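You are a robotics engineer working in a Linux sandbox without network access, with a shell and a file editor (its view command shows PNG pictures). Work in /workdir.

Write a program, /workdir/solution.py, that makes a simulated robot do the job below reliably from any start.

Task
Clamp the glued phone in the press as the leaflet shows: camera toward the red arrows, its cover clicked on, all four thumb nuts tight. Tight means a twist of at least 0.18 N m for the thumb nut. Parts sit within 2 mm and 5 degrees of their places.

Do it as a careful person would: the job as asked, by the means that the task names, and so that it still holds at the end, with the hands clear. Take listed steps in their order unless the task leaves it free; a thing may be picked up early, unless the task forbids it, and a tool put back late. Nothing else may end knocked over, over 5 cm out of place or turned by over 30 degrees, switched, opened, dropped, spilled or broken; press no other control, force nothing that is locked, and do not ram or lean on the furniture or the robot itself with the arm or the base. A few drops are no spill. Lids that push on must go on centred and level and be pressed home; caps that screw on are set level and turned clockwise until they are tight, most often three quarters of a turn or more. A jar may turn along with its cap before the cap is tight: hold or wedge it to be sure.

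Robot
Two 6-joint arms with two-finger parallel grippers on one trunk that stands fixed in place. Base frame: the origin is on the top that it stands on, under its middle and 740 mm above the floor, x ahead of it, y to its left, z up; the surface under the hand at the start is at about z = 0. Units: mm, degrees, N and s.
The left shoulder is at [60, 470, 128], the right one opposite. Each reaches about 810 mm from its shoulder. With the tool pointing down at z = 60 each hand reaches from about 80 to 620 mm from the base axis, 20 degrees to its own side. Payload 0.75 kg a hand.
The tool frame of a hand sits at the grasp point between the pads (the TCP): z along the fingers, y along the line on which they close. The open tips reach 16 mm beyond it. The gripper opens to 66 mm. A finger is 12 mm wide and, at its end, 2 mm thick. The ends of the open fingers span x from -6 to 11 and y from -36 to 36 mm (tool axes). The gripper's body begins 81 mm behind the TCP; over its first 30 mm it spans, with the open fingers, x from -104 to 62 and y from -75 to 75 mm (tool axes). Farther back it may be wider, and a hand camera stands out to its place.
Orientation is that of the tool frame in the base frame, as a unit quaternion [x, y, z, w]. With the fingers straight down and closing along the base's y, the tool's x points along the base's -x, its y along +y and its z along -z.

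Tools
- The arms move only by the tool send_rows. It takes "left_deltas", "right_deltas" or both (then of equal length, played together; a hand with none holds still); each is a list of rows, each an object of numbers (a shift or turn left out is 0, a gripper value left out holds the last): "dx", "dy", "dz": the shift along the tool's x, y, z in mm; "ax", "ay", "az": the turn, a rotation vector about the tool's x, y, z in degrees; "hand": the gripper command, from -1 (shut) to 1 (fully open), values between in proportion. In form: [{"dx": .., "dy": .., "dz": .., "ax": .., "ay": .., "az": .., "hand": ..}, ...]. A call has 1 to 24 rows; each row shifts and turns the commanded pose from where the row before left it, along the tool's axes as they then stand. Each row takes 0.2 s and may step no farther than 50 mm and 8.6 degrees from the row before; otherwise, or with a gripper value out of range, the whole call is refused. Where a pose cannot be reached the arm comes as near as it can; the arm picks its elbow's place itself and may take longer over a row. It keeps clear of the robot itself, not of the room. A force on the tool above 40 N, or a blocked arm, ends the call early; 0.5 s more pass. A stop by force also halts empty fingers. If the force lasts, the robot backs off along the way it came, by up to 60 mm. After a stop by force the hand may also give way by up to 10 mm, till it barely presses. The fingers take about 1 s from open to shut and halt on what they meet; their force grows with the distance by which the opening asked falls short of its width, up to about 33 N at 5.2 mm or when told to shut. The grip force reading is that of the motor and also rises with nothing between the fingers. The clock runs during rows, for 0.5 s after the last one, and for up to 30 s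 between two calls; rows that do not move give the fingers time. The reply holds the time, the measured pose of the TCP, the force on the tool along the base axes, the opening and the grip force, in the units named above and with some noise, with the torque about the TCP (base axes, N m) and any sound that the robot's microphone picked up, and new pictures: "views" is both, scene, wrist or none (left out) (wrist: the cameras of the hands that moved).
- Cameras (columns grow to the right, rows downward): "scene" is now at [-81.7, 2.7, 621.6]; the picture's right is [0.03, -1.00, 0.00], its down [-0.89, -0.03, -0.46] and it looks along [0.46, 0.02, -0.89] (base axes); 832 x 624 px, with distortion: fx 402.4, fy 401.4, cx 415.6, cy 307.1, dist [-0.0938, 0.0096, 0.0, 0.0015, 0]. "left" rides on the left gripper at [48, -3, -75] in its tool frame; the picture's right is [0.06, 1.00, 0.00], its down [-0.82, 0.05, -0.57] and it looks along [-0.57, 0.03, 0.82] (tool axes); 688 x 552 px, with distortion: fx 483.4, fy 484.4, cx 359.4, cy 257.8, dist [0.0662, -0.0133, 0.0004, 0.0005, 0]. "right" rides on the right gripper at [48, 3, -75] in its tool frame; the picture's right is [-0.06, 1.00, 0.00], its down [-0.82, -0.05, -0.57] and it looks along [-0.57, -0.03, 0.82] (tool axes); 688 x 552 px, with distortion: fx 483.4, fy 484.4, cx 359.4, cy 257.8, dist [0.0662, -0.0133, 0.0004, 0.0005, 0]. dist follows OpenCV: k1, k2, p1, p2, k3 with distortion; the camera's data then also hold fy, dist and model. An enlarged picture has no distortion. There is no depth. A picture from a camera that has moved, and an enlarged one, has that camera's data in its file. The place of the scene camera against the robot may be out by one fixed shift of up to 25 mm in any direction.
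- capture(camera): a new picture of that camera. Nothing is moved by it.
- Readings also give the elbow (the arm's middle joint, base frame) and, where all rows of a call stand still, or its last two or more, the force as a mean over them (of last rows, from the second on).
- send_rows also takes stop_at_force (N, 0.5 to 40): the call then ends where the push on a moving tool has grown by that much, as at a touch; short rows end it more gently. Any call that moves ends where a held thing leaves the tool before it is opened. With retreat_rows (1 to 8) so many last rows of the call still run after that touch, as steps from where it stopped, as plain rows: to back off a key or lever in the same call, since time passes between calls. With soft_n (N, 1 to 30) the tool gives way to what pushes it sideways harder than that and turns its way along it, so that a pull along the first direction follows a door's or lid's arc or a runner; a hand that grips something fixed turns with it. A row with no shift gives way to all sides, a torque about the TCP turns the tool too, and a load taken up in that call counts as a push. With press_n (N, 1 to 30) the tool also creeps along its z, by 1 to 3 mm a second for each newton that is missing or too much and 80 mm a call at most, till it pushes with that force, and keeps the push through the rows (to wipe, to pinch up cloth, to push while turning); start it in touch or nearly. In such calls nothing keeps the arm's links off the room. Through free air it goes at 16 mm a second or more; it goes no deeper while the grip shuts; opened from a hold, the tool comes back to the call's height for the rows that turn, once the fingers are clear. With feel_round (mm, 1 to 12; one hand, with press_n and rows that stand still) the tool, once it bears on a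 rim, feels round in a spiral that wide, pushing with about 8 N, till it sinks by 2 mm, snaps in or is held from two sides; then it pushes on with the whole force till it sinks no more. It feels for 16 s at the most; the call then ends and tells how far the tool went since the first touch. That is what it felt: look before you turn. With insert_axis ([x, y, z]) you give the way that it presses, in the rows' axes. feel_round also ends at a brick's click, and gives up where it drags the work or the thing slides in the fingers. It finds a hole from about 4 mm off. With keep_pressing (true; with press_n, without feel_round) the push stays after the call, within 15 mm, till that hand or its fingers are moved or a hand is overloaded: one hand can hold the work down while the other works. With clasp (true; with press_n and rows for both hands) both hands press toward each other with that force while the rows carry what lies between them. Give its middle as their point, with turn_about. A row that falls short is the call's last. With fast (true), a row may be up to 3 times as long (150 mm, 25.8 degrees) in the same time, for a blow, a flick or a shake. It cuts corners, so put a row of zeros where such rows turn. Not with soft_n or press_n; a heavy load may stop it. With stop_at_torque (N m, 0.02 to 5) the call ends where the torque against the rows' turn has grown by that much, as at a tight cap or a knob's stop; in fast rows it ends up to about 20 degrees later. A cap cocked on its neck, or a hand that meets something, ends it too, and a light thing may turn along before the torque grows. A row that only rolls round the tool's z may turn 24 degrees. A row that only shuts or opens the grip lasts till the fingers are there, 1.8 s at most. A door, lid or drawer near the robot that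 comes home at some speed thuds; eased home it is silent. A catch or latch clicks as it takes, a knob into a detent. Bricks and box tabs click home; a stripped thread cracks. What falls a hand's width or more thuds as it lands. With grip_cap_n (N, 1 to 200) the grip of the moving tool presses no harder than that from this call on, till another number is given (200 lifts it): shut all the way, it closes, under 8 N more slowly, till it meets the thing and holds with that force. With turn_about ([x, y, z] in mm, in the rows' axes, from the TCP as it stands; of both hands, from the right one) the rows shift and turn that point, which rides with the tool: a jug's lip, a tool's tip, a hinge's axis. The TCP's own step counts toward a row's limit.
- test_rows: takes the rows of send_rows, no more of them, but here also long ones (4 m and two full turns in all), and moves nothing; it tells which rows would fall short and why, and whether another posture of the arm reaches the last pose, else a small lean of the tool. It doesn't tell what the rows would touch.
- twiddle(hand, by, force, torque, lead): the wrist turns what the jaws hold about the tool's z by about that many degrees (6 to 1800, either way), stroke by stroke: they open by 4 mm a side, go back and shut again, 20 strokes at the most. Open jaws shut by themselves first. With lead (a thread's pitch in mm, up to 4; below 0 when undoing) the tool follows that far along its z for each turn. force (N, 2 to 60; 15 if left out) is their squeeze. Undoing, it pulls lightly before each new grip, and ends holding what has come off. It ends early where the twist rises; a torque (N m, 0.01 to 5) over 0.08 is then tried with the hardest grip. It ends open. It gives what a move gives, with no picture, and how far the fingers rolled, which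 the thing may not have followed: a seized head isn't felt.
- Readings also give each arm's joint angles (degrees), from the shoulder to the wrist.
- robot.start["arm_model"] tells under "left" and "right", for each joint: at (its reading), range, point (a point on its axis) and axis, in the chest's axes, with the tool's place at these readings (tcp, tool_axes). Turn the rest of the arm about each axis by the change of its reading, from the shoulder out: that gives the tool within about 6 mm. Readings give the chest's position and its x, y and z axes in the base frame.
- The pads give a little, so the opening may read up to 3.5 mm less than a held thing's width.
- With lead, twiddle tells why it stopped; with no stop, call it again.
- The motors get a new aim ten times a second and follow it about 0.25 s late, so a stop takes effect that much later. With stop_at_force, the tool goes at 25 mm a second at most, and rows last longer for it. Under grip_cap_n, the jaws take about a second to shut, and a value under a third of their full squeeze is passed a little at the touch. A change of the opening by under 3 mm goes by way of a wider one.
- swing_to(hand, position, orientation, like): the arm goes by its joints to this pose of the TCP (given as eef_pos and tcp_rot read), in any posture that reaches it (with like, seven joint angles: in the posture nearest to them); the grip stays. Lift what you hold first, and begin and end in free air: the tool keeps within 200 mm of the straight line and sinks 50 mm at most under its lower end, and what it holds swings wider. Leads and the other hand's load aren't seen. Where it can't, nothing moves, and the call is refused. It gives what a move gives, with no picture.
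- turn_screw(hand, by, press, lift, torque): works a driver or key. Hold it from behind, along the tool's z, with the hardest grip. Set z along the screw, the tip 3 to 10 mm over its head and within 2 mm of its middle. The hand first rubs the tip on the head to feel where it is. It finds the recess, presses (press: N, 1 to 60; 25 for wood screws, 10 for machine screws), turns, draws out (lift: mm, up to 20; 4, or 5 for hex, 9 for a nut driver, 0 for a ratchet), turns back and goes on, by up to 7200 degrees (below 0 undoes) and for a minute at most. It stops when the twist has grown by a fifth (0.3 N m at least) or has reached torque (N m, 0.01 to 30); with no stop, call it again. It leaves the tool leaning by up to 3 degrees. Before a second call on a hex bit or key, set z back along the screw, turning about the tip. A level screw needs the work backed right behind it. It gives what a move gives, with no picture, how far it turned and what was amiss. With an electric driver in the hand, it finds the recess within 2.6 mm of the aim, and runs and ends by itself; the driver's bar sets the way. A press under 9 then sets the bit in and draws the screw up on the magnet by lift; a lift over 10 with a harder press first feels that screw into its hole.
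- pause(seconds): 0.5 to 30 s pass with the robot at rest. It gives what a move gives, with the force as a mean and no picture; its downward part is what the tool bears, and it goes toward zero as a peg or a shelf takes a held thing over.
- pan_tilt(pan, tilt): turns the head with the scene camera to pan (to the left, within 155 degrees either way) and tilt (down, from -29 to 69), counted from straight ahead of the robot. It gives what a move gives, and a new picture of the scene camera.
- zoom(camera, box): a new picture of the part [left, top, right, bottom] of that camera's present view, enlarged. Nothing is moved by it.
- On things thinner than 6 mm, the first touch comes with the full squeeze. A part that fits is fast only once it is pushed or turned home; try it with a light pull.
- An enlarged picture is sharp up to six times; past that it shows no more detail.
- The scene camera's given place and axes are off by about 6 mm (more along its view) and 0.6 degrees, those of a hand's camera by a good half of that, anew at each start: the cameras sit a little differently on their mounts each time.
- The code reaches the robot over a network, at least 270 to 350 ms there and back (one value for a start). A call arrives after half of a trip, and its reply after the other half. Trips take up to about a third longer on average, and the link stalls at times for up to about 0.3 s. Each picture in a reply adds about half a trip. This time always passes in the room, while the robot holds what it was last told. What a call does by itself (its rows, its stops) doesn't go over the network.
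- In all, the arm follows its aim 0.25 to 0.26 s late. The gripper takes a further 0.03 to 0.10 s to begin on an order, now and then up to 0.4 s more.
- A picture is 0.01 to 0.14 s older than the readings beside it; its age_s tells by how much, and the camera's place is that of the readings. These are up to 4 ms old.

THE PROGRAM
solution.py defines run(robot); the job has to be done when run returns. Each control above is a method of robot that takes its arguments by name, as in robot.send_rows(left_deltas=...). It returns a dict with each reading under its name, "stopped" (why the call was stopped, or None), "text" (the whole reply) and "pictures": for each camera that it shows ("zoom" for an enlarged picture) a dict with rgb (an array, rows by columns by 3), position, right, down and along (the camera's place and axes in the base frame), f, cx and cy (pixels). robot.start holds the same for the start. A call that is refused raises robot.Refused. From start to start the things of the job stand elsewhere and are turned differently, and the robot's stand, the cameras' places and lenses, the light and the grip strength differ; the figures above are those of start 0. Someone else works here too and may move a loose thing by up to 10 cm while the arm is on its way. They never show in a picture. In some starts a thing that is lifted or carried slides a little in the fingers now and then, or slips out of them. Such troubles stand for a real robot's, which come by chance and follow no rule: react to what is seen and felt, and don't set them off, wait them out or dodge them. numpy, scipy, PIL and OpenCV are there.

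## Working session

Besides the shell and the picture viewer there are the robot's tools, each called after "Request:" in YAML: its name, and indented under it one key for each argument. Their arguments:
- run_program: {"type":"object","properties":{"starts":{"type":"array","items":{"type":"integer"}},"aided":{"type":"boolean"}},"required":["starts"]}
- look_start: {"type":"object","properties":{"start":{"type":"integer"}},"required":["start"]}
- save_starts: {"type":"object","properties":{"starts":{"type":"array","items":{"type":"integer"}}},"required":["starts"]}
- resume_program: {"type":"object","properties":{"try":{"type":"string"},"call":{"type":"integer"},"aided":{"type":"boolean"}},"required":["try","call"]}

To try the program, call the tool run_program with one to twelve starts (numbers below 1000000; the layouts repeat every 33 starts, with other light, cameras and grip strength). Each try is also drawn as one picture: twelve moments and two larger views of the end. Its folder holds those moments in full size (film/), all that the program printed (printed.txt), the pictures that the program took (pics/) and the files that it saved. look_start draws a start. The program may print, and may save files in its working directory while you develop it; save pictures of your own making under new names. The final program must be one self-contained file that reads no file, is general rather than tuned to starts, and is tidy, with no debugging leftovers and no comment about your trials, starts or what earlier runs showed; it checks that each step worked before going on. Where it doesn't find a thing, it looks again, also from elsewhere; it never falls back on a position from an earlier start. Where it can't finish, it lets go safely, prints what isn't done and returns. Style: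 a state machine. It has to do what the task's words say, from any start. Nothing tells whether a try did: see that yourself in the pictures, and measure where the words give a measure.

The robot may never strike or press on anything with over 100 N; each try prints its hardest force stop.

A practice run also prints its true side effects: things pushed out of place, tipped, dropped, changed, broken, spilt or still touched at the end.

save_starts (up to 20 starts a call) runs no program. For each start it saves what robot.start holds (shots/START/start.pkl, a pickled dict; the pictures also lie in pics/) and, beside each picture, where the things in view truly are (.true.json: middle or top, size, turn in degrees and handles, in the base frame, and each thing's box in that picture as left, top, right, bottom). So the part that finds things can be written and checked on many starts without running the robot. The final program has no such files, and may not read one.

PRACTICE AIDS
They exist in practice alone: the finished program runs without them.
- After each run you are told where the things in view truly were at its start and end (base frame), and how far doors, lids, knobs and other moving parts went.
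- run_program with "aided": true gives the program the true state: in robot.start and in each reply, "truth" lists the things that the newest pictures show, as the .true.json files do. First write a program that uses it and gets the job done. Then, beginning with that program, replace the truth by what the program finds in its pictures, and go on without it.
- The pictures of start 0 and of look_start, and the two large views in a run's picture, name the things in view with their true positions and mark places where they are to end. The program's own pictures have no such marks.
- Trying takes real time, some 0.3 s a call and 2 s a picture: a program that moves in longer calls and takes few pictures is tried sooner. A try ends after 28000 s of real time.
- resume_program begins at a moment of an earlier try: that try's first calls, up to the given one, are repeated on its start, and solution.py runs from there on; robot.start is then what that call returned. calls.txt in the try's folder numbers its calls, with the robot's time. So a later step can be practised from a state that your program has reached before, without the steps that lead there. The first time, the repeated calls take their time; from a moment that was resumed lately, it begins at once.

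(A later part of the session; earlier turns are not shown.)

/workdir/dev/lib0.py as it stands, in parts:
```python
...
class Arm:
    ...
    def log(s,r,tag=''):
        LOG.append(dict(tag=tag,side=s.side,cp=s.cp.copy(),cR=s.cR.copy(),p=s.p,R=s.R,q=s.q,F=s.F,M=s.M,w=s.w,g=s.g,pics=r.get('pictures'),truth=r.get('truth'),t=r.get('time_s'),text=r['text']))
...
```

```bash
cd /workdir; ls runs/004_start0 runs/004_start0/pics | head -40; head -62 runs/004_start0/printed.txt | cut -c1-170
```

```text
runs/004_start0:
calls.txt
film
film.png
log.pkl
pics
printed.txt
solution.py

runs/004_start0/pics:
000_left.json
000_left.png
000_right.json
000_right.png
000_scene.json
000_scene.png
069_right.json
069_right.png
071_right.json
071_right.png
072_right.json
072_right.png
073_right.json
073_right.png
075_right.json
075_right.png
078_right.json
078_right.png
079_right.json
079_right.png
080_right.json
080_right.png
081_right.json
081_right.png
083_right.json
083_right.png
/workdir/runs/004_start0 ['.link', 'solution.py', 'printed.txt', 'pics']
L t 2.0 cmd [330.0 300.0 220.0] err [ 1.2 -3.3 -3.2] rot [ 0.1  0.7 -0.1] q [32.6 -6.2  0.0 99.3  0.0 88.2 32.4] F [11.7 -8.5  5.7]
a t 4.0 cmd [290.0 -60.0 160.0] err [ 1.1 -0.8  1.7] rot [-0.2 -0.1  0.0] q [60.6 22.9  0.0 70.9 -0.1 86.4 60.6] F [-3.2 -8.2 -1.1]
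hold t 5.6 cmd [290.0 -60.0 160.0] err [1.1 0.7 1.6] rot [ 0.0 -0.3  0.0] q [60.7 22.9  0.0 70.9 -0.2 86.1 60.7] F [ -3.8 -10.1  -3.6]
ax0 1 t 6.7 cmd [291.0 -60.0 160.0] err [0.1 0.8 1.6] rot [ 0.0 -0.3  0.0] q [60.7 22.9  0.0 70.9 -0.2 86.1 60.7] F [-5.6 -8.8 -2.1]
ax0 1 t 7.8 cmd [292.0 -60.0 160.0] err [-1.0  0.4  1.6] rot [-0.1 -0.2  0.0] q [60.7 22.9  0.0 70.9 -0.2 86.2 60.7] F [-5.6 -9.3 -3.6]
ax0 1 t 8.8 cmd [293.0 -60.0 160.0] err [-1.2  0.2  1.7] rot [-0.1 -0.2 -0.1] q [60.6 22.9  0.0 70.9 -0.2 86.2 60.7] F [ -6.6 -10.0  -3.7]
ax0 1 t 9.9 cmd [294.0 -60.0 160.0] err [-2.0 -0.1  1.9] rot [-0.2 -0.2 -0.1] q [60.6 22.9  0.0 70.8 -0.2 86.3 60.6] F [-11.4 -16.4  -6.4]
ax0 1 t 10.9 cmd [295.0 -60.0 160.0] err [-1.8 -0.3  2.3] rot [-0.1 -0.2 -0.1] q [60.4 23.0  0.0 70.6 -0.2 86.4 60.5] F [-11.6 -16.3  -5.5]
ax0 1 t 12.0 cmd [296.0 -60.0 160.0] err [-2.4 -0.3  2.4] rot [-0.1 -0.2 -0.1] q [60.4 23.0  0.0 70.6 -0.2 86.4 60.4] F [ -9.6 -14.8  -4.9]
ax0 -1 t 13.1 cmd [295.0 -60.0 160.0] err [-1.0 -0.4  2.7] rot [-0.1 -0.3 -0.1] q [60.4 23.0  0.0 70.5 -0.2 86.4 60.4] F [-6.2 -9.7 -2.3]
ax0 -1 t 14.1 cmd [294.0 -60.0 160.0] err [ 0.1 -0.3  2.7] rot [-0.1 -0.3 -0.1] q [60.4 23.0  0.0 70.5 -0.2 86.4 60.4] F [-3.7 -5.8  0.2]
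ax0 -1 t 15.2 cmd [293.0 -60.0 160.0] err [ 1.1 -0.3  2.6] rot [-0.1 -0.3 -0.1] q [60.4 23.0  0.0 70.5 -0.2 86.4 60.4] F [-0.6 -1.6  1.7]
ax0 -1 t 16.3 cmd [292.0 -60.0 160.0] err [ 2.0 -0.3  2.4] rot [-0.1 -0.2 -0.1] q [60.4 23.1  0.0 70.5 -0.2 86.4 60.4] F [3.4 3.1 5.1]
ax0 -1 t 17.3 cmd [291.0 -60.0 160.0] err [1.7 0.0 2.0] rot [-0.1 -0.2 -0.1] q [60.5 23.1  0.0 70.5 -0.2 86.4 60.6] F [1.9 1.6 3.9]
ax0 -1 t 18.4 cmd [290.0 -60.0 160.0] err [1.9 0.7 2.0] rot [-0.2 -0.2 -0.1] q [60.6 23.1  0.0 70.5 -0.2 86.4 60.7] F [4.5 6.1 5.0]
ax1 1 t 19.4 cmd [290.0 -59.0 160.0] err [ 1.8 -0.3  1.8] rot [-0.2 -0.2  0.0] q [60.7 23.1  0.0 70.6 -0.2 86.4 60.7] F [3.2 1.8 2.8]
ax1 1 t 20.5 cmd [290.0 -58.0 160.0] err [ 1.3 -1.2  1.6] rot [-0.2 -0.2 -0.1] q [60.7 23.1  0.0 70.6 -0.2 86.4 60.7] F [-0.7 -3.4 -0.2]
ax1 1 t 21.6 cmd [290.0 -57.0 160.0] err [ 1.2 -2.1  1.6] rot [-0.2 -0.2 -0.1] q [60.7 23.1  0.0 70.6 -0.2 86.4 60.8] F [ -7.9 -16.8  -5.7]
ax1 1 t 22.6 cmd [290.0 -56.0 160.0] err [ 1.2 -1.9  2.6] rot [-0.1 -0.3 -0.1] q [60.8 23.2  0.0 70.2 -0.2 86.5 60.8] F [ -8.9 -18.2  -6.8]
ax1 1 t 23.7 cmd [290.0 -55.0 160.0] err [ 0.9 -1.6  3.2] rot [-0.1 -0.3 -0.1] q [60.9 23.4  0.0 69.8 -0.2 86.8 60.9] F [ -8.9 -18.3  -6.5]
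ax1 1 t 24.8 cmd [290.0 -54.0 160.0] err [ 0.8 -2.3  2.9] rot [-0.1 -0.3 -0.1] q [61.0 23.5  0.0 69.7 -0.2 86.8 61.0] F [ -8.7 -16.4  -5.5]
ax1 -1 t 25.8 cmd [290.0 -55.0 160.0] err [ 0.8 -1.1  3.0] rot [-0.1 -0.3  0.0] q [61.0 23.5  0.0 69.6 -0.2 86.8 61.0] F [-4.0 -9.1 -1.3]
ax1 -1 t 26.9 cmd [290.0 -56.0 160.0] err [0.7 0.1 2.8] rot [-0.1 -0.3  0.0] q [61.0 23.5  0.0 69.6 -0.3 86.8 61.0] F [ 0.1 -0.6  1.4]
ax1 -1 t 28.0 cmd [290.0 -57.0 160.0] err [0.6 1.1 2.6] rot [-0.1 -0.3  0.0] q [61.0 23.6  0.0 69.6 -0.3 86.8 61.0] F [4.4 7.4 6.8]
ax1 -1 t 29.0 cmd [290.0 -58.0 160.0] err [0.4 1.7 1.0] rot [-0.3 -0.2  0.0] q [61.0 23.6  0.0 70.0 -0.3 86.6 61.0] F [4.7 8.9 6.4]
ax1 -1 t 30.1 cmd [290.0 -59.0 160.0] err [0.3 2.4 0.6] rot [-0.3 -0.2  0.0] q [61.0 23.6  0.0 70.1 -0.3 86.6 61.0] F [4.3 9.3 5.0]
ax1 -1 t 31.2 cmd [290.0 -60.0 160.0] err [-0.5  1.6 -2.8] rot [-0.7  0.1  0.0] q [61.0 23.6  0.0 70.7 -0.3 86.4 61.0] F [ 7.0 13.0  6.6]
ax2 1 t 32.2 cmd [290.0 -60.0 161.0] err [-0.5  1.4 -3.9] rot [-0.7  0.1  0.0] q [61.0 23.6  0.0 70.7 -0.3 86.4 61.0] F [ 0.4  1.1 -1.7]
ax2 1 t 33.3 cmd [290.0 -60.0 162.0] err [-0.5  1.3 -4.8] rot [-0.8  0.1 -0.1] q [61.0 23.5  0.0 70.7 -0.3 86.4 61.0] F [ 2.1  5.5 -1.2]
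ax2 1 t 34.4 cmd [290.0 -60.0 163.0] err [-0.7  0.5 -5.7] rot [-1.0  0.2 -0.1] q [60.9 23.5  0.0 70.7 -0.3 86.7 61.0] F [-3.5 -5.3 -5.6]
ax2 1 t 35.4 cmd [290.0 -60.0 164.0] err [-0.7  0.5 -6.4] rot [-0.9  0.2 -0.1] q [60.9 23.5  0.0 70.7 -0.3 86.7 61.0] F [ 1.0  1.9 -1.8]
ax2 1 t 36.5 cmd [290.0 -60.0 165.0] err [-0.7  0.4 -7.2] rot [-1.0  0.2 -0.1] q [60.9 23.5  0.0 70.7 -0.3 86.8 61.0] F [-3.2 -4.2 -5.4]
ax2 1 t 37.5 cmd [290.0 -60.0 166.0] err [-0.9  0.0 -8.1] rot [-1.0  0.3 -0.1] q [60.9 23.5  0.0 70.6 -0.3 87.0 61.0] F [-5.7 -7.7 -7.6]
ax2 -1 t 38.6 cmd [290.0 -60.0 165.0] err [-0.8  0.1 -6.8] rot [-1.0  0.2 -0.1] q [60.9 23.5  0.0 70.6 -0.3 87.0 61.0] F [-3.6 -5.4 -5.3]
ax2 -1 t 39.7 cmd [290.0 -60.0 164.0] err [-0.6  0.1 -5.1] rot [-1.0  0.2 -0.1] q [60.9 23.5  0.0 70.5 -0.3 87.0 61.0] F [ 0.5  0.7 -1.8]
ax2 -1 t 40.7 cmd [290.0 -60.0 163.0] err [-0.5  0.1 -4.0] rot [-1.0  0.2 -0.1] q [60.9 23.5  0.0 70.5 -0.3 87.0 61.0] F [-1.0 -0.9 -1.0]
ax2 -1 t 41.8 cmd [290.0 -60.0 162.0] err [-0.3  0.9 -3.0] rot [-0.8  0.1 -0.1] q [60.9 23.5  0.0 70.5 -0.3 86.8 61.0] F [3.1 6.3 2.7]
ax2 -1 t 42.9 cmd [290.0 -60.0 161.0] err [ 0.0  1.4 -2.1] rot [-0.7  0.0 -0.1] q [60.9 23.5  0.0 70.5 -0.3 86.6 61.0] F [ 5.3 12.3  5.3]
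ax2 -1 t 43.9 cmd [290.0 -60.0 160.0] err [ 0.3  1.6 -1.2] rot [-0.6  0.0 -0.1] q [60.9 23.4  0.0 70.6 -0.3 86.5 61.0] F [5.5 9.7 5.0]
rot0 1 t 45.0 cmd [290.0 -60.0 160.0] err [ 0.3  1.4 -4.5] rot [-1.1  0.0 -0.1] q [60.9 23.4  0.0 71.2 -0.3 85.8 61.0] F [ 7.8 14.2  4.8]
rot0 1 t 46.0 cmd [290.0 -60.0 160.0] err [ 0.4  1.9 -5.6] rot [-1.2 -0.1 -0.1] q [60.9 23.4  0.0 71.5 -0.2 85.3 61.0] F [ 8.3 16.0  4.2]
rot0 1 t 47.2 cmd [290.0 -60.0 160.0] err [  0.8   1.4 -10.9] rot [-1.6  0.1 -0.1] q [60.7 23.4  0.0 72.5  0.1 84.3 60.7] F [10.5 19.7  3.7]
rot0 -1 t 48.3 cmd [290.0 -60.0 160.0] err [  0.4   1.0 -10.8] rot [-1.1  0.2 -0.1] q [60.7 23.4  0.0 72.5  0.2 84.4 60.7] F [ 6.1 11.3 -1.0]
rot0 -1 t 49.3 cmd [290.0 -60.0 160.0] err [-0.6 -0.9 -9.9] rot [-1.2  0.5 -0.1] q [60.7 23.3  0.0 72.4  0.2 85.1 60.7] F [-3.5 -5.4 -8.3]
rot0 -1 t 50.4 cmd [290.0 -60.0 160.0] err [ 0.5 -1.8 -7.8] rot [-0.9  0.2 -0.1] q [60.7 23.3  0.0 72.1 -0.2 85.6 60.7] F [-3.7 -7.5 -7.8]
rot1 1 t 51.5 cmd [290.0 -60.0 160.0] err [-0.5 -1.9 -5.1] rot [-1.0 -0.0 -0.1] q [60.7 23.3  0.0 71.6  0.0 86.3 60.7] F [-5.7 -9.6 -7.3]
rot1 1 t 52.5 cmd [290.0 -60.0 160.0] err [-1.0 -1.3 -3.9] rot [-0.9 -0.3 -0.1] q [60.6 23.3  0.0 71.4  0.2 86.5 60.7] F [ -7.6 -12.0  -7.0]
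rot1 1 t 53.6 cmd [290.0 -60.0 160.0] err [-1.3 -0.6 -0.7] rot [-0.5 -0.2 -0.1] q [60.4 23.3  0.0 70.8  1.0 87.0 60.4] F [ -9.0 -14.0  -6.5]
rot1 -1 t 54.7 cmd [290.0 -60.0 160.0] err [-0.5 -0.6  0.2] rot [-0.5  0.1 -0.1] q [60.4 23.3  0.0 70.5  0.8 87.2 60.4] F [-0.6 -3.6 -0.8]
rot1 -1 t 55.7 cmd [290.0 -60.0 160.0] err [ 1.4 -0.1 -0.9] rot [-0.5 -0.2 -0.1] q [60.5 23.3  0.0 70.7  0.2 86.6 60.5] F [6.1 8.5 5.5]
rot1 -1 t 56.8 cmd [290.0 -60.0 160.0] err [ 1.8 -0.2 -1.0] rot [-0.5  0.2 -0.1] q [60.5 23.3  0.0 70.7  0.0 86.5 60.6] F [3.4 5.7 2.9]
rot2 1 t 57.9 cmd [290.0 -60.0 160.0] err [ 1.8  0.1 -1.3] rot [-0.7 -0.0 -0.5] q [60.6 23.3  0.0 70.8 -0.2 86.4 60.6] F [ 5.6 11.4  4.7]
rot2 1 t 58.9 cmd [290.0 -60.0 160.0] err [ 1.6  0.3 -3.3] rot [-0.5 -0.1 -0.4] q [60.7 23.3  0.0 71.2 -0.3 85.9 60.0] F [ 7.5 13.3  5.1]
rot2 1 t 60.0 cmd [290.0 -60.0 160.0] err [ 1.3  0.4 -3.5] rot [-0.6 -0.2 -0.4] q [60.8 23.3  0.0 71.2 -0.4 85.8 59.6] F [-0.3 -1.1 -2.2]
rot2 -1 t 61.0 cmd [290.0 -60.0 160.0] err [ 0.7  0.6 -3.3] rot [-0.5 -0.1  0.1] q [60.8 23.3  0.0 71.3 -0.2 85.9 59.5] F [3.6 4.0 2.3]
rot2 -1 t 62.1 cmd [290.0 -60.0 160.0] err [ 0.9 -0.1 -3.5] rot [-0.7 -0.1  0.3] q [60.8 23.3  0.0 71.2 -0.5 86.1 60.0] F [ 0.3 -0.9 -2.4]
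rot2 -1 t 63.2 cmd [290.0 -60.0 160.0] err [ 0.1  0.1 -3.4] rot [-0.6 -0.0  0.6] q [60.8 23.3  0.0 71.2 -0.2 86.1 60.2] F [-0.1  0.0 -1.4]
time_s: 63.2
left_eef_pos: [329.5, 299.5, 219.8]
left_tcp_rot: [0.0, 1.0, 0.002, -0.004]
left_wrist_force: [1.0, -1.6, -0.4]
```

```bash
cd /workdir && cat > dev/kin.py <<'EOF'
import numpy as np, pickle
from scipy.spatial.transform import Rotation as Rot
J=[0,1,3,4,5,6]
def rv(v): return Rot.from_rotvec(np.asarray(v,float),degrees=True).as_matrix()
def logr(R): return Rot.from_matrix(R).as_rotvec(degrees=True)
class Kin:
    def __init__(s,start,side):
        m=start['arm_model'][side]
        s.at=np.array(m['at'])[J]; s.pt=np.array(m['point'])[J]+[0,0,127.9]; s.ax=np.array(m['axis'])[J]
        s.ax/=np.linalg.norm(s.ax,axis=1)[:,None]
        s.tcp=np.array(m['tcp'])+[0,0,127.9]; s.R=Rot.from_matrix(np.array(m['tool_axes']).T).as_matrix()
    def fk(s,q,jac=False):
        R=np.eye(3);t=np.zeros(3);A=[];P=[]
        for i in range(6):
            A.append(R@s.ax[i]);P.append(R@s.pt[i]+t)
            Ri=rv(s.ax[i]*(q[i]-s.at[i])); t=t+R@(s.pt[i]-Ri@s.pt[i]); R=R@Ri
        p=R@s.tcp+t; Rt=R@s.R
        if not jac: return p,Rt
        A=np.array(A);P=np.array(P)
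        return p,Rt,np.vstack([np.cross(A,p-P).T*np.pi/180,A.T])
    def ik(s,p,R,q):
        q=np.array(q,float)
        for _ in range(30):
            p0,R0,Jm=s.fk(q,True)
            e=np.r_[p-p0,logr(R@R0.T)]
            d=np.linalg.solve(Jm,e); q+=d*min(1,10/np.abs(d).max()) if np.abs(d).max()>0 else 0
            if np.abs(d).max()<1e-5: break
        return q
EOF
cat > dev/a1.py <<'EOF'
import sys; sys.path.insert(0,'dev')
from kin import *
np.set_printoptions(precision=2,suppress=True,floatmode='fixed',linewidth=200)
st=pickle.load(open('shots/0/start.pkl','rb'))
K=Kin(st,'right')
LOG=pickle.load(open('runs/004_start0/log.pkl','rb'))
for l in LOG[1:-4]:
    q=l['q'][J]
    p,R=K.fk(q)
    qm=K.ik(l['p'],l['R'],q); qc=K.ik(l['cp'],l['cR'],q)
    print(qc,'|',q-qc,'|',qm-qc,'|',p-l['p'])
EOF
python3 dev/a1.py
```

```text
[60.69 22.75 71.41  0.04 85.86 60.65] | [-0.09  0.15 -0.51 -0.14  0.54 -0.05] | [-0.07  0.05 -0.40 -0.21  0.50 -0.06] | [ 0.08  0.33 -0.25]
[60.69 22.75 71.41  0.04 85.86 60.65] | [ 0.01  0.15 -0.51 -0.24  0.24  0.05] | [ 0.05  0.10 -0.46 -0.30  0.19  0.07] | [ 0.18 -0.02 -0.15]
[60.59 22.86 71.24  0.04 85.92 60.54] | [ 0.11  0.04 -0.34 -0.24  0.18  0.16] | [ 0.16  0.01 -0.32 -0.30  0.14  0.18] | [ 0.18 -0.12 -0.15]
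[60.48 22.96 71.08  0.04 85.98 60.44] | [ 0.22 -0.06 -0.18 -0.24  0.22  0.26] | [ 0.24 -0.06 -0.21 -0.26  0.26  0.26] | [ 0.11 -0.02 -0.15]
[60.37 23.07 70.91  0.04 86.05 60.33] | [ 0.23 -0.17 -0.01 -0.24  0.15  0.37] | [ 0.25 -0.12 -0.13 -0.26  0.24  0.38] | [ 0.02 -0.23 -0.25]
[60.27 23.18 70.74  0.04 86.11 60.23] | [ 0.33 -0.28  0.06 -0.24  0.19  0.37] | [ 0.34 -0.19 -0.06 -0.31  0.34  0.47] | [-0.16  0.10  0.07]
[60.16 23.29 70.57  0.04 86.17 60.12] | [ 0.24 -0.29  0.03 -0.24  0.23  0.38] | [ 0.28 -0.29  0.02 -0.26  0.26  0.41] | [ 0.30 -0.10 -0.10]
[60.06 23.39 70.40  0.04 86.23 60.02] | [ 0.34 -0.39  0.20 -0.24  0.17  0.38] | [ 0.34 -0.36  0.11 -0.26  0.24  0.47] | [-0.10 -0.10 -0.20]
[60.16 23.29 70.57  0.04 86.17 60.12] | [ 0.24 -0.29 -0.07 -0.24  0.23  0.28] | [ 0.23 -0.27 -0.08 -0.36  0.29  0.37] | [-0.31  0.33  0.02]
[60.27 23.18 70.74  0.04 86.11 60.23] | [ 0.13 -0.18 -0.24 -0.24  0.29  0.17] | [ 0.12 -0.14 -0.30 -0.36  0.37  0.26] | [-0.41  0.23  0.02]
[60.37 23.07 70.91  0.04 86.05 60.33] | [ 0.03 -0.07 -0.41 -0.24  0.35  0.07] | [ 0.02 -0.03 -0.45 -0.36  0.41  0.15] | [-0.41  0.23  0.12]
[60.48 22.96 71.08  0.04 85.98 60.44] | [-0.08  0.14 -0.58 -0.24  0.42 -0.04] | [-0.12  0.11 -0.64 -0.26  0.51  0.01] | [-0.28  0.29 -0.50]
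[60.59 22.86 71.24  0.04 85.92 60.54] | [-0.09  0.24 -0.74 -0.24  0.48  0.06] | [-0.07  0.14 -0.61 -0.26  0.45  0.06] | [ 0.31  0.39 -0.10]
[60.69 22.75 71.41  0.04 85.86 60.65] | [-0.09  0.35 -0.91 -0.24  0.54  0.05] | [-0.03  0.37 -0.97 -0.31  0.68  0.11] | [ 0.39  0.10 -0.10]
[60.75 22.94 71.11  0.04 85.97 60.71] | [-0.05  0.16 -0.51 -0.24  0.43 -0.01] | [-0.08  0.17 -0.62 -0.31  0.53 -0.06] | [-0.42  0.17 -0.43]
[60.81 23.13 70.82  0.04 86.08 60.77] | [-0.11 -0.03 -0.22 -0.24  0.32 -0.07] | [-0.08 -0.05 -0.23 -0.31  0.37  0.06] | [ 0.08  0.07 -0.23]
[60.87 23.32 70.52  0.04 86.19 60.83] | [-0.17 -0.22  0.08 -0.24  0.21 -0.03] | [-0.12 -0.23  0.05 -0.31  0.26  0.02] | [ 0.18 -0.03 -0.23]
[60.93 23.51 70.22  0.04 86.30 60.89] | [-0.13 -0.31 -0.02 -0.24  0.20 -0.09] | [-0.09 -0.32  0.01 -0.36  0.24  0.05] | [0.07 0.25 0.04]
[60.99 23.70 69.91  0.04 86.41 60.95] | [-0.09 -0.30 -0.11 -0.24  0.39 -0.05] | [-0.04 -0.30 -0.13 -0.36  0.37  0.10] | [-0.06 -0.13 -0.12]
[61.05 23.89 69.61  0.04 86.52 61.00] | [-0.05 -0.39  0.09 -0.24  0.28 -0.00] | [-0.07 -0.44  0.15 -0.36  0.23  0.07] | [-0.47  0.36 -0.12]
[60.99 23.70 69.91  0.04 86.41 60.95] | [ 0.01 -0.20 -0.31 -0.24  0.39  0.05] | [ 0.00 -0.22 -0.23 -0.36  0.38  0.02] | [-0.29  0.49  0.30]
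[60.93 23.51 70.22  0.04 86.30 60.89] | [ 0.07 -0.01 -0.62 -0.34  0.50  0.11] | [ 0.08  0.01 -0.54 -0.36  0.47  0.10] | [0.12 0.12 0.50]
[60.87 23.32 70.52  0.04 86.19 60.83] | [ 0.13  0.28 -0.92 -0.34  0.61  0.17] | [ 0.15  0.19 -0.79 -0.36  0.54  0.17] | [ 0.25  0.17 -0.13]
[60.81 23.13 70.82  0.04 86.08 60.77] | [ 0.19  0.47 -0.82 -0.34  0.52  0.23] | [ 0.21  0.50 -0.97 -0.37  0.67  0.24] | [ 0.05 -0.15 -0.62]
[60.75 22.94 71.11  0.04 85.97 60.71] | [ 0.25  0.66 -1.01 -0.34  0.63  0.29] | [ 0.27  0.62 -1.09 -0.37  0.66  0.29] | [-0.04 -0.18 -0.74]
[60.69 22.75 71.41  0.04 85.86 60.65] | [ 0.31  0.85 -0.71 -0.34  0.54  0.35] | [ 0.25  0.79 -0.70 -0.23  0.57  0.26] | [-0.02  0.21 -0.46]
[60.69 22.74 71.24  0.04 86.05 60.65] | [ 0.31  0.86 -0.54 -0.34  0.35  0.35] | [ 0.24  0.77 -0.46 -0.23  0.35  0.25] | [-0.02  0.41 -0.36]
[60.69 22.72 71.07  0.04 86.23 60.65] | [ 0.31  0.78 -0.37 -0.34  0.17  0.35] | [ 0.25  0.84 -0.40 -0.29  0.32  0.39] | [-0.05  0.46  0.36]
[60.69 22.71 70.90  0.04 86.41 60.65] | [ 0.21  0.79 -0.20 -0.34  0.29  0.35] | [ 0.23  0.87 -0.28 -0.30  0.42  0.37] | [ 0.36 -0.05  0.28]
[60.69 22.70 70.73  0.04 86.60 60.65] | [ 0.21  0.80 -0.03 -0.34  0.10  0.35] | [ 0.21  0.80 -0.04 -0.24  0.15  0.34] | [ 0.36 -0.05 -0.02]
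[60.69 22.68 70.56  0.04 86.78 60.65] | [ 0.21  0.82  0.14 -0.34  0.02  0.35] | [ 0.23  0.87  0.01 -0.30  0.13  0.36] | [ 0.20 -0.26 -0.22]
[60.69 22.67 70.39  0.04 86.96 60.65] | [ 0.21  0.83  0.21 -0.34  0.04  0.35] | [ 0.18  0.83  0.26 -0.20 -0.01  0.31] | [ 0.24 -0.13  0.21]
[60.69 22.68 70.56  0.04 86.78 60.65] | [ 0.21  0.82  0.04 -0.34  0.22  0.35] | [ 0.22  0.80  0.05 -0.30  0.16  0.35] | [ 0.14 -0.23 -0.09]
[60.69 22.70 70.73  0.04 86.60 60.65] | [ 0.21  0.80 -0.23 -0.34  0.40  0.35] | [ 0.20  0.79 -0.27 -0.30  0.49  0.33] | [ 0.13  0.11 -0.27]
[60.69 22.71 70.90  0.04 86.41 60.65] | [ 0.21  0.79 -0.40 -0.34  0.59  0.35] | [ 0.19  0.79 -0.47 -0.30  0.70  0.32] | [ 0.03  0.11 -0.37]
[60.69 22.72 71.07  0.04 86.23 60.65] | [ 0.21  0.78 -0.57 -0.34  0.57  0.35] | [ 0.21  0.75 -0.61 -0.29  0.61  0.34] | [ 0.17 -0.08 -0.38]
[60.69 22.74 71.24  0.04 86.05 60.65] | [ 0.21  0.76 -0.74 -0.34  0.55  0.35] | [ 0.22  0.75 -0.78 -0.33  0.63  0.36] | [ 0.21  0.03 -0.29]
[60.69 22.75 71.41  0.04 85.86 60.65] | [ 0.21  0.65 -0.81 -0.34  0.64  0.35] | [ 0.18  0.73 -0.92 -0.28  0.69  0.31] | [-0.13 -0.25  0.11]
[60.59 22.43 71.92  0.29 85.24 60.52] | [ 0.31  0.97 -0.72 -0.59  0.56  0.48] | [ 0.27  1.07 -0.82 -0.53  0.69  0.43] | [-0.08  0.05  0.27]
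[60.48 22.10 72.43  0.54 84.62 60.40] | [ 0.42  1.30 -0.93 -0.74  0.68  0.60] | [ 0.37  1.25 -0.90 -0.71  0.66  0.55] | [-0.21  0.21 -0.20]
[60.38 21.78 72.94  0.79 84.00 60.26] | [ 0.32  1.62 -0.44 -0.69  0.30  0.44] | [ 0.29  1.64 -0.49 -0.70  0.31  0.48] | [-0.32 -0.01 -0.11]
[60.48 22.10 72.43  0.54 84.62 60.40] | [ 0.22  1.30  0.07 -0.34 -0.22  0.30] | [ 0.17  1.24  0.12 -0.35 -0.28  0.31] | [-0.40  0.25 -0.21]
[60.59 22.43 71.92  0.29 85.24 60.52] | [ 0.11  0.87  0.48 -0.09 -0.14  0.18] | [ 0.09  0.89  0.49 -0.18 -0.13  0.22] | [-0.41  0.34  0.25]
[60.69 22.75 71.41  0.04 85.86 60.65] | [ 0.01  0.55  0.69 -0.24 -0.26  0.05] | [-0.05  0.54  0.65 -0.25 -0.28  0.08] | [-0.57  0.09 -0.27]
[60.51 22.94 71.12  0.48 86.21 60.43] | [ 0.19  0.36  0.48 -0.48  0.09  0.27] | [ 0.17  0.34  0.45 -0.54  0.09  0.32] | [-0.40  0.12 -0.35]
[60.32 23.12 70.83  0.91 86.57 60.22] | [ 0.28  0.18  0.57 -0.71 -0.07  0.48] | [ 0.33  0.20  0.44 -0.72  0.01  0.49] | [ 0.25 -0.46 -0.51]
[60.14 23.31 70.54  1.35 86.92 60.02] | [ 0.26 -0.01  0.26 -0.35  0.08  0.38] | [ 0.28 -0.03  0.18 -0.43  0.12  0.42] | [-0.16 -0.07 -0.56]
[60.32 23.12 70.83  0.91 86.57 60.22] | [ 0.08  0.18 -0.33 -0.11  0.63  0.18] | [ 0.06  0.19 -0.33 -0.10  0.61  0.19] | [-0.13 -0.02  0.09]
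[60.51 22.94 71.12  0.48 86.21 60.43] | [-0.01  0.36 -0.42 -0.28  0.39  0.07] | [-0.00  0.39 -0.44 -0.36  0.37  0.14] | [-0.27  0.00  0.11]
[60.69 22.75 71.41  0.04 85.86 60.65] | [-0.19  0.55 -0.71 -0.04  0.64 -0.05] | [-0.19  0.55 -0.68 -0.03  0.64 -0.08] | [0.11 0.06 0.21]
[60.69 22.75 71.41  0.04 85.86 60.15] | [-0.09  0.55 -0.61 -0.24  0.54  0.45] | [-0.04  0.68 -0.82 -0.34  0.74  0.48] | [-0.02 -0.21 -0.01]
[60.69 22.75 71.41  0.04 85.86 59.65] | [ 0.01  0.55 -0.21 -0.34  0.04  0.35] | [-0.01  0.54 -0.21 -0.33  0.02  0.44] | [-0.14 -0.00 -0.10]
[60.69 22.75 71.41  0.04 85.86 59.15] | [ 0.11  0.55 -0.21 -0.44 -0.06  0.45] | [ 0.09  0.56 -0.21 -0.48  0.03  0.48] | [-0.08  0.44  0.10]
[60.69 22.75 71.41  0.04 85.86 59.65] | [ 0.11  0.55 -0.11 -0.24  0.04 -0.15] | [ 0.10  0.50 -0.15 -0.33 -0.01 -0.02] | [-0.45 -0.07 -0.62]
[60.69 22.75 71.41  0.04 85.86 60.15] | [ 0.11  0.55 -0.21 -0.54  0.24 -0.15] | [ 0.09  0.54 -0.18 -0.44  0.18 -0.18] | [ 0.11 -0.15  0.11]
[60.69 22.75 71.41  0.04 85.86 60.65] | [ 0.11  0.55 -0.21 -0.24  0.24 -0.45] | [ 0.12  0.46 -0.07 -0.28  0.11 -0.44] | [-0.00  0.16  0.00]
[62.91 31.20 63.37  0.05 85.45 62.87] | [ 0.09 -0.60  0.73 -0.25 -0.05  0.03] | [ 0.09 -0.61  0.64 -0.31  0.07 -0.00] | [-0.16  0.15 -0.52]
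[59.02 36.36 58.31  0.04 85.35 58.98] | [ 0.18 -0.26  0.09 -0.34 -0.15  0.22] | [ 0.19 -0.18 -0.02 -0.30  0.03  0.21] | [0.35 0.07 0.13]
[58.23 29.22 70.55  0.02 80.28 18.19] | [ 0.37  1.98 -0.65 -0.42  0.42  0.61] | [ 0.32  2.00 -0.77 -0.36  0.52  0.61] | [-0.31 -0.00 -0.45]
[ 60.51  37.27  56.71   0.05  86.01 100.47] | [-0.11 -0.27  0.19 -0.45 -0.01 -0.17] | [-0.10 -0.33  0.16 -0.43 -0.02 -0.19] | [ 0.04 -0.20 -0.69]
[ 59.90  32.46  65.07  -0.02  82.51 -30.13] | [ 0.30  1.94 -0.57 -0.48  0.29  0.53] | [ 0.26  1.88 -0.52 -0.42  0.18  0.48] | [-0.15 -0.12 -0.28]
[ 60.99  36.63  57.85   0.03  85.49 150.95] | [-0.09 -0.13 -0.05 -0.43  0.11 -0.25] | [-0.13 -0.22  0.08 -0.39  0.01 -0.26] | [-0.15  0.23 -0.20]
```

```bash
cd /workdir && python3 -c "
import cv2,numpy as np
ims=[cv2.imread(f'runs/004_start0/pics/{n}_right.png') for n in ('069','071','073','075')]
cv2.imwrite('tmp/a.jpg',np.vstack([np.hstack(ims[:2]),np.hstack(ims[2:])]))"
```

```text
(no output)
```

View /workdir/tmp/a.jpg

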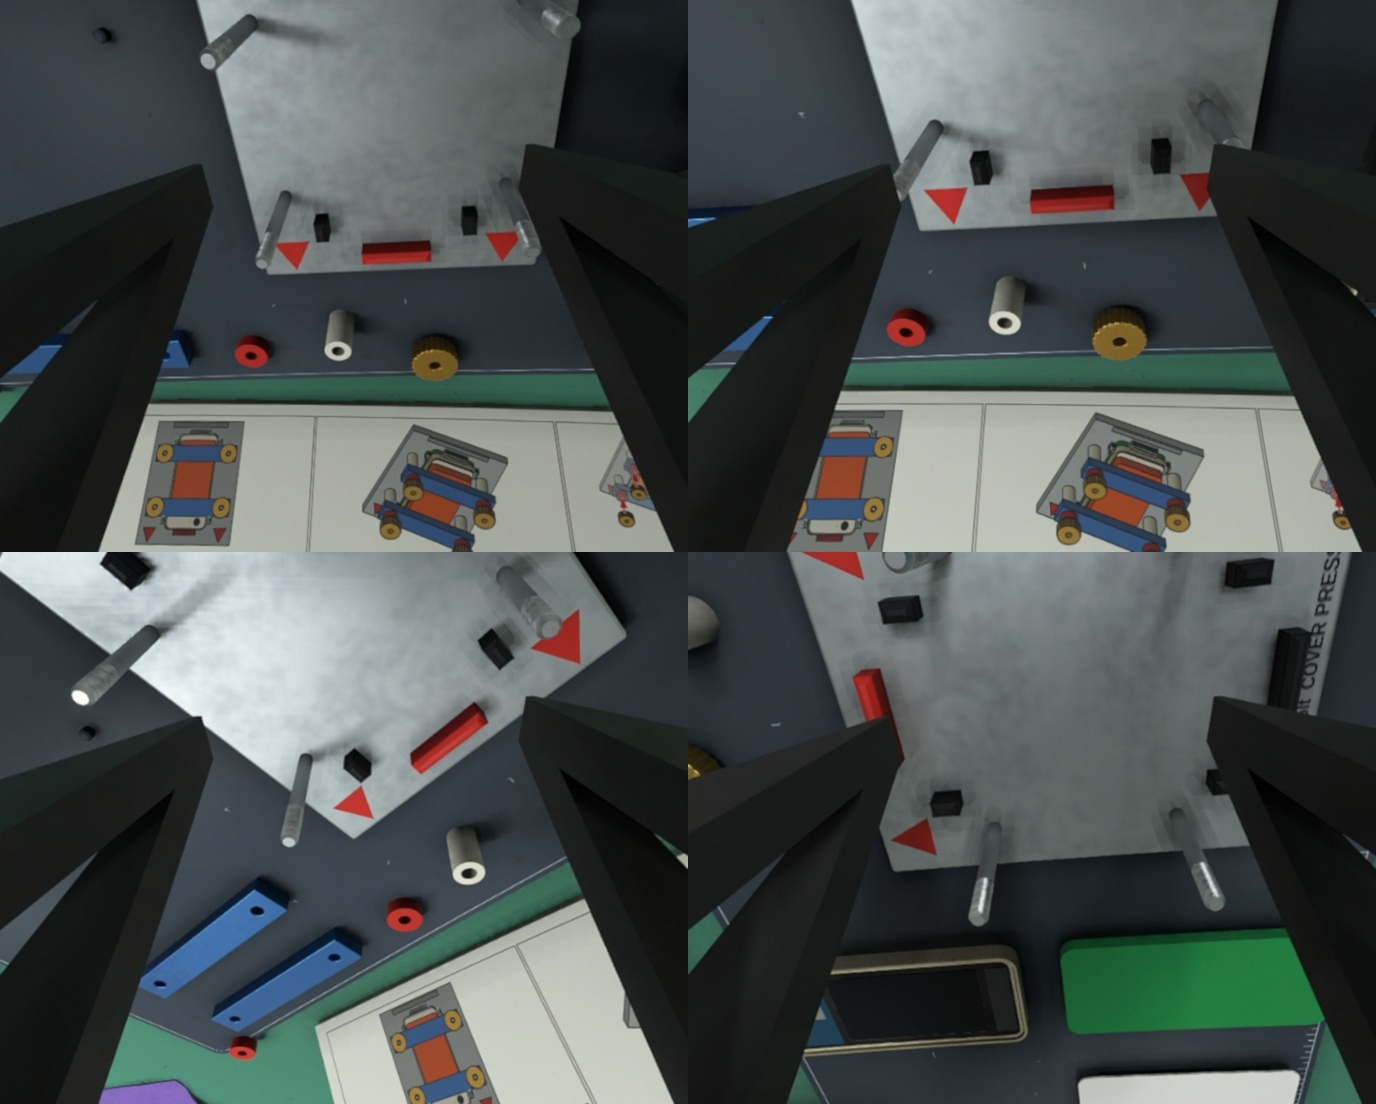

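```bash
cd /workdir && python3 -c "
import pickle
LOG=pickle.load(open('runs/004_start0/log.pkl','rb'))
for l in LOG[-5:-1]:
    print([x for x in l['text'].split('\n') if not x.startswith(('left_','right_','chest','head'))])
import numpy as np
from scipy.spatial.transform import Rotation as Rot
for s in range(0,33):
    d=pickle.load(open(f'shots/{s}/start.pkl','rb'))
    p=d['pictures']; r=p['right']
    R=Rot.from_quat(d['right_tcp_rot']).as_matrix()
    print(s,d['head pan, tilt'],p['scene']['position'],p['scene']['f'],p['scene']['rgb'].shape,r['f'],r['cx'],r['cy'],r['dist'][:2],r['rgb'].shape,np.round(R.T@(r['position']-d['right_eef_pos']),1),np.round(R.T@r['along'],3),d['left_eef_pos'],d['right_eef_pos'],d['arm_model']['left']['point'][1],d['chest position']) if s<14 or s%6==0 else 0
"; tail -3 runs/004_start0/calls.txt; ls -la --time-style=full-iso runs/004_start0/ runs/004_start0/pics | cut -c30- | sed -n '1,12p;20,26p'
```

```text
['time_s: 84.6', "right joints allow a turn about the tool's z of: [20.0, -320.0]"]
['time_s: 86.5', 'right hand out of reach, approached as far as the arm can: row 4 (row 4: joint 6 at its end (1 is at the shoulder); short by 2.0 mm and 6.0 degrees)', "right joints allow a turn about the tool's z of: [0.0, -350.0]"]
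['time_s: 87.7', 'right hand out of reach, approached as far as the arm can: row 1 (row 1: joint 6 at its end (1 is at the shoulder); short by 4.0 mm and 8.0 degrees)', "right joints allow a turn about the tool's z of: [0.0, -350.0]"]
['time_s: 89.2', 'right hand out of reach, approached as far as the arm can: row 2 (row 2: joint 6 at its end (1 is at the shoulder); short by 24.0 mm and 1.0 degrees)', "right joints allow a turn about the tool's z of: [0.0, -350.0]"]
0 [2.0, 62.3] [-81.7   2.7 621.6] 402.4 (624, 832, 3) 483.4 359.4 257.8 [ 0.0662 -0.0133] (552, 688, 3) [ 48.4   2.  -74.7] [-0.573 -0.036  0.819] [342.9, 89.4, 217.2] [370.0, -195.3, 217.9] [60.0, 470.0, 0.0] [0.1, -0.1, 127.9]
1 [-0.1, 61.5] [-8.040e+01 -2.000e-01  6.226e+02] 494.6 (624, 832, 3) 483.4 359.4 257.8 [ 0.0662 -0.0133] (552, 688, 3) [ 47.1   3.6 -74.5] [-0.574 -0.034  0.818] [343.2, 87.1, 217.0] [358.5, -215.0, 218.4] [60.0, 470.0, 0.0] [0.1, 0.0, 127.9]
2 [-10.1, 60.8] [-80.5 -14.2 623.7] 442.1 (624, 832, 3) 483.4 359.4 257.8 [ 0.0662 -0.0133] (552, 688, 3) [ 49.5   3.3 -74.3] [-0.576 -0.035  0.816] [290.1, 1.4, 216.3] [394.7, -337.1, 249.2] [60.0, 470.0, 0.0] [0.0, -0.0, 128.0]
3 [3.2, 63.3] [-83.5   4.3 620.3] 444.3 (624, 832, 3) 483.4 359.4 257.8 [ 0.0662 -0.0133] (552, 688, 3) [ 46.6   2.4 -74.8] [-0.574 -0.034  0.818] [343.0, 87.8, 216.5] [316.5, -160.3, 218.6] [60.0, 470.0, 0.0] [0.1, 0.0, 127.9]
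4 [-13.6, 61.3] [-82.3 -18.9 623. ] 495.1 (624, 832, 3) 483.4 359.4 257.8 [ 0.0662 -0.0133] (552, 688, 3) [ 46.9   3.3 -74.6] [-0.574 -0.036  0.818] [396.7, 470.5, 280.5] [299.7, -292.2, 285.2] [60.0, 470.0, 0.0] [-0.1, -0.0, 127.9]
5 [3.9, 60.5] [-78.8   5.5 624.2] 478.8 (624, 832, 3) 483.4 359.4 257.8 [ 0.0662 -0.0133] (552, 688, 3) [ 46.8   4.  -75.1] [-0.574 -0.035  0.818] [340.4, 99.7, 216.8] [359.1, -215.1, 218.2] [60.0, 470.0, 0.0] [-0.1, -0.1, 128.0]
6 [17.3, 59.2] [-80.4  24.7 626.1] 451.6 (624, 832, 3) 483.4 359.4 257.8 [ 0.0662 -0.0133] (552, 688, 3) [ 46.9   3.3 -74.5] [-0.574 -0.035  0.818] [348.0, 66.4, 217.6] [352.2, -225.8, 247.7] [60.0, 470.0, 0.0] [-0.1, 0.1, 128.0]
7 [7.9, 67.8] [-91.8   9.4 614.6] 404.7 (624, 832, 3) 483.4 359.4 257.8 [ 0.0662 -0.0133] (552, 688, 3) [ 48.4   4.1 -74.5] [-0.574 -0.035  0.818] [347.6, 70.4, 246.9] [405.5, -266.4, 218.5] [60.0, 470.0, 0.0] [0.0, 0.1, 128.0]
8 [4.5, 55.4] [-71.1   6.9 631.7] 468.2 (624, 832, 3) 483.4 359.4 257.8 [ 0.0662 -0.0133] (552, 688, 3) [ 48.1   0.9 -74.7] [-0.573 -0.035  0.819] [330.7, 127.6, 217.4] [319.7, -152.6, 257.3] [60.0, 470.0, 0.0] [-0.1, -0.0, 128.0]
9 [7.3, 63.9] [-85.1   9.6 619.5] 473.0 (624, 832, 3) 483.4 359.4 257.8 [ 0.0662 -0.0133] (552, 688, 3) [ 48.4   1.4 -74.7] [-0.572 -0.033  0.82 ] [290.3, 11.0, 215.9] [347.1, -233.9, 259.5] [60.0, 470.0, 0.0] [-0.1, -0.0, 128.0]
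10 [11.0, 64.5] [-86.7  14.2 618.7] 426.8 (624, 832, 3) 483.4 359.4 257.8 [ 0.0662 -0.0133] (552, 688, 3) [ 49.3   1.6 -74.8] [-0.575 -0.033  0.818] [348.6, 65.0, 216.6] [299.2, -189.8, 282.3] [60.0, 470.0, 0.0] [0.1, -0.0, 128.0]
11 [2.4, 62.6] [-82.2   3.3 621.2] 420.5 (624, 832, 3) 483.4 359.4 257.8 [ 0.0662 -0.0133] (552, 688, 3) [ 48.2   4.1 -74.6] [-0.574 -0.034  0.818] [352.0, 41.5, 216.9] [338.2, -246.0, 267.4] [60.0, 470.0, 0.0] [-0.0, 0.1, 127.8]
12 [9.0, 62.9] [-83.6  12.  620.8] 452.2 (624, 832, 3) 483.4 359.4 257.8 [ 0.0662 -0.0133] (552, 688, 3) [ 48.9   1.9 -74.2] [-0.575 -0.034  0.817] [323.1, 145.8, 244.7] [314.6, -162.2, 248.3] [60.0, 470.0, 0.0] [0.0, -0.1, 128.1]
13 [4.3, 51.8] [-65.9   7.  637.5] 429.0 (624, 832, 3) 483.4 359.4 257.8 [ 0.0662 -0.0133] (552, 688, 3) [ 47.7   4.4 -74.5] [-0.577 -0.034  0.816] [327.9, 135.4, 260.0] [305.9, -179.4, 268.5] [60.0, 470.0, 0.0] [-0.1, 0.1, 127.9]
18 [2.2, 54.8] [-70.    3.4 632.7] 433.1 (624, 832, 3) 483.4 359.4 257.8 [ 0.0662 -0.0133] (552, 688, 3) [ 47.4   4.2 -74.6] [-0.575 -0.035  0.817] [335.3, 114.7, 217.2] [261.5, -125.3, 280.9] [60.0, 470.0, 0.0] [0.0, -0.0, 128.0]
24 [-5.1, 57.7] [-74.7  -7.6 628.1] 412.9 (624, 832, 3) 483.4 359.4 257.8 [ 0.0662 -0.0133] (552, 688, 3) [ 47.2   3.7 -74.6] [-0.573 -0.036  0.819] [353.0, 34.1, 216.3] [288.2, -205.7, 296.7] [60.0, 470.0, 0.0] [0.2, 0.1, 128.0]
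30 [-2.6, 53.7] [-68.4  -4.1 634.4] 415.0 (624, 832, 3) 483.4 359.4 257.8 [ 0.0662 -0.0133] (552, 688, 3) [ 48.1   4.8 -74.8] [-0.573 -0.034  0.819] [343.3, 87.2, 217.4] [416.8, -342.9, 249.7] [60.0, 470.0, 0.0] [-0.1, 0.1, 128.1]
66 87.7 s send_rows
67 89.2 s send_rows
68 91.1 s send_rows


4096 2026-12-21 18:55:29.278563984 +0000 .
4096 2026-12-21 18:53:13.326559298 +0000 ..
1344 1970-01-01 00:00:00.000000000 +0000 calls.txt
4096 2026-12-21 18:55:29.222563982 +0000 film
2771 1970-01-01 00:00:00.000000000 +0000 film.png
1032 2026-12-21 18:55:09.494563302 +0000 log.pkl
4096 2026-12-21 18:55:09.430621766 +0000 pics
0986 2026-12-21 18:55:09.466563301 +0000 printed.txt
3345 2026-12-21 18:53:13.335897190 +0000 solution.py

67 1970-01-01 00:00:00.000000000 +0000 000_right.png
67 1970-01-01 00:00:00.000000000 +0000 000_scene.json
06 1970-01-01 00:00:00.000000000 +0000 000_scene.png
73 1970-01-01 00:00:00.000000000 +0000 069_right.json
74 1970-01-01 00:00:00.000000000 +0000 069_right.png
72 1970-01-01 00:00:00.000000000 +0000 071_right.json
54 1970-01-01 00:00:00.000000000 +0000 071_right.png
```

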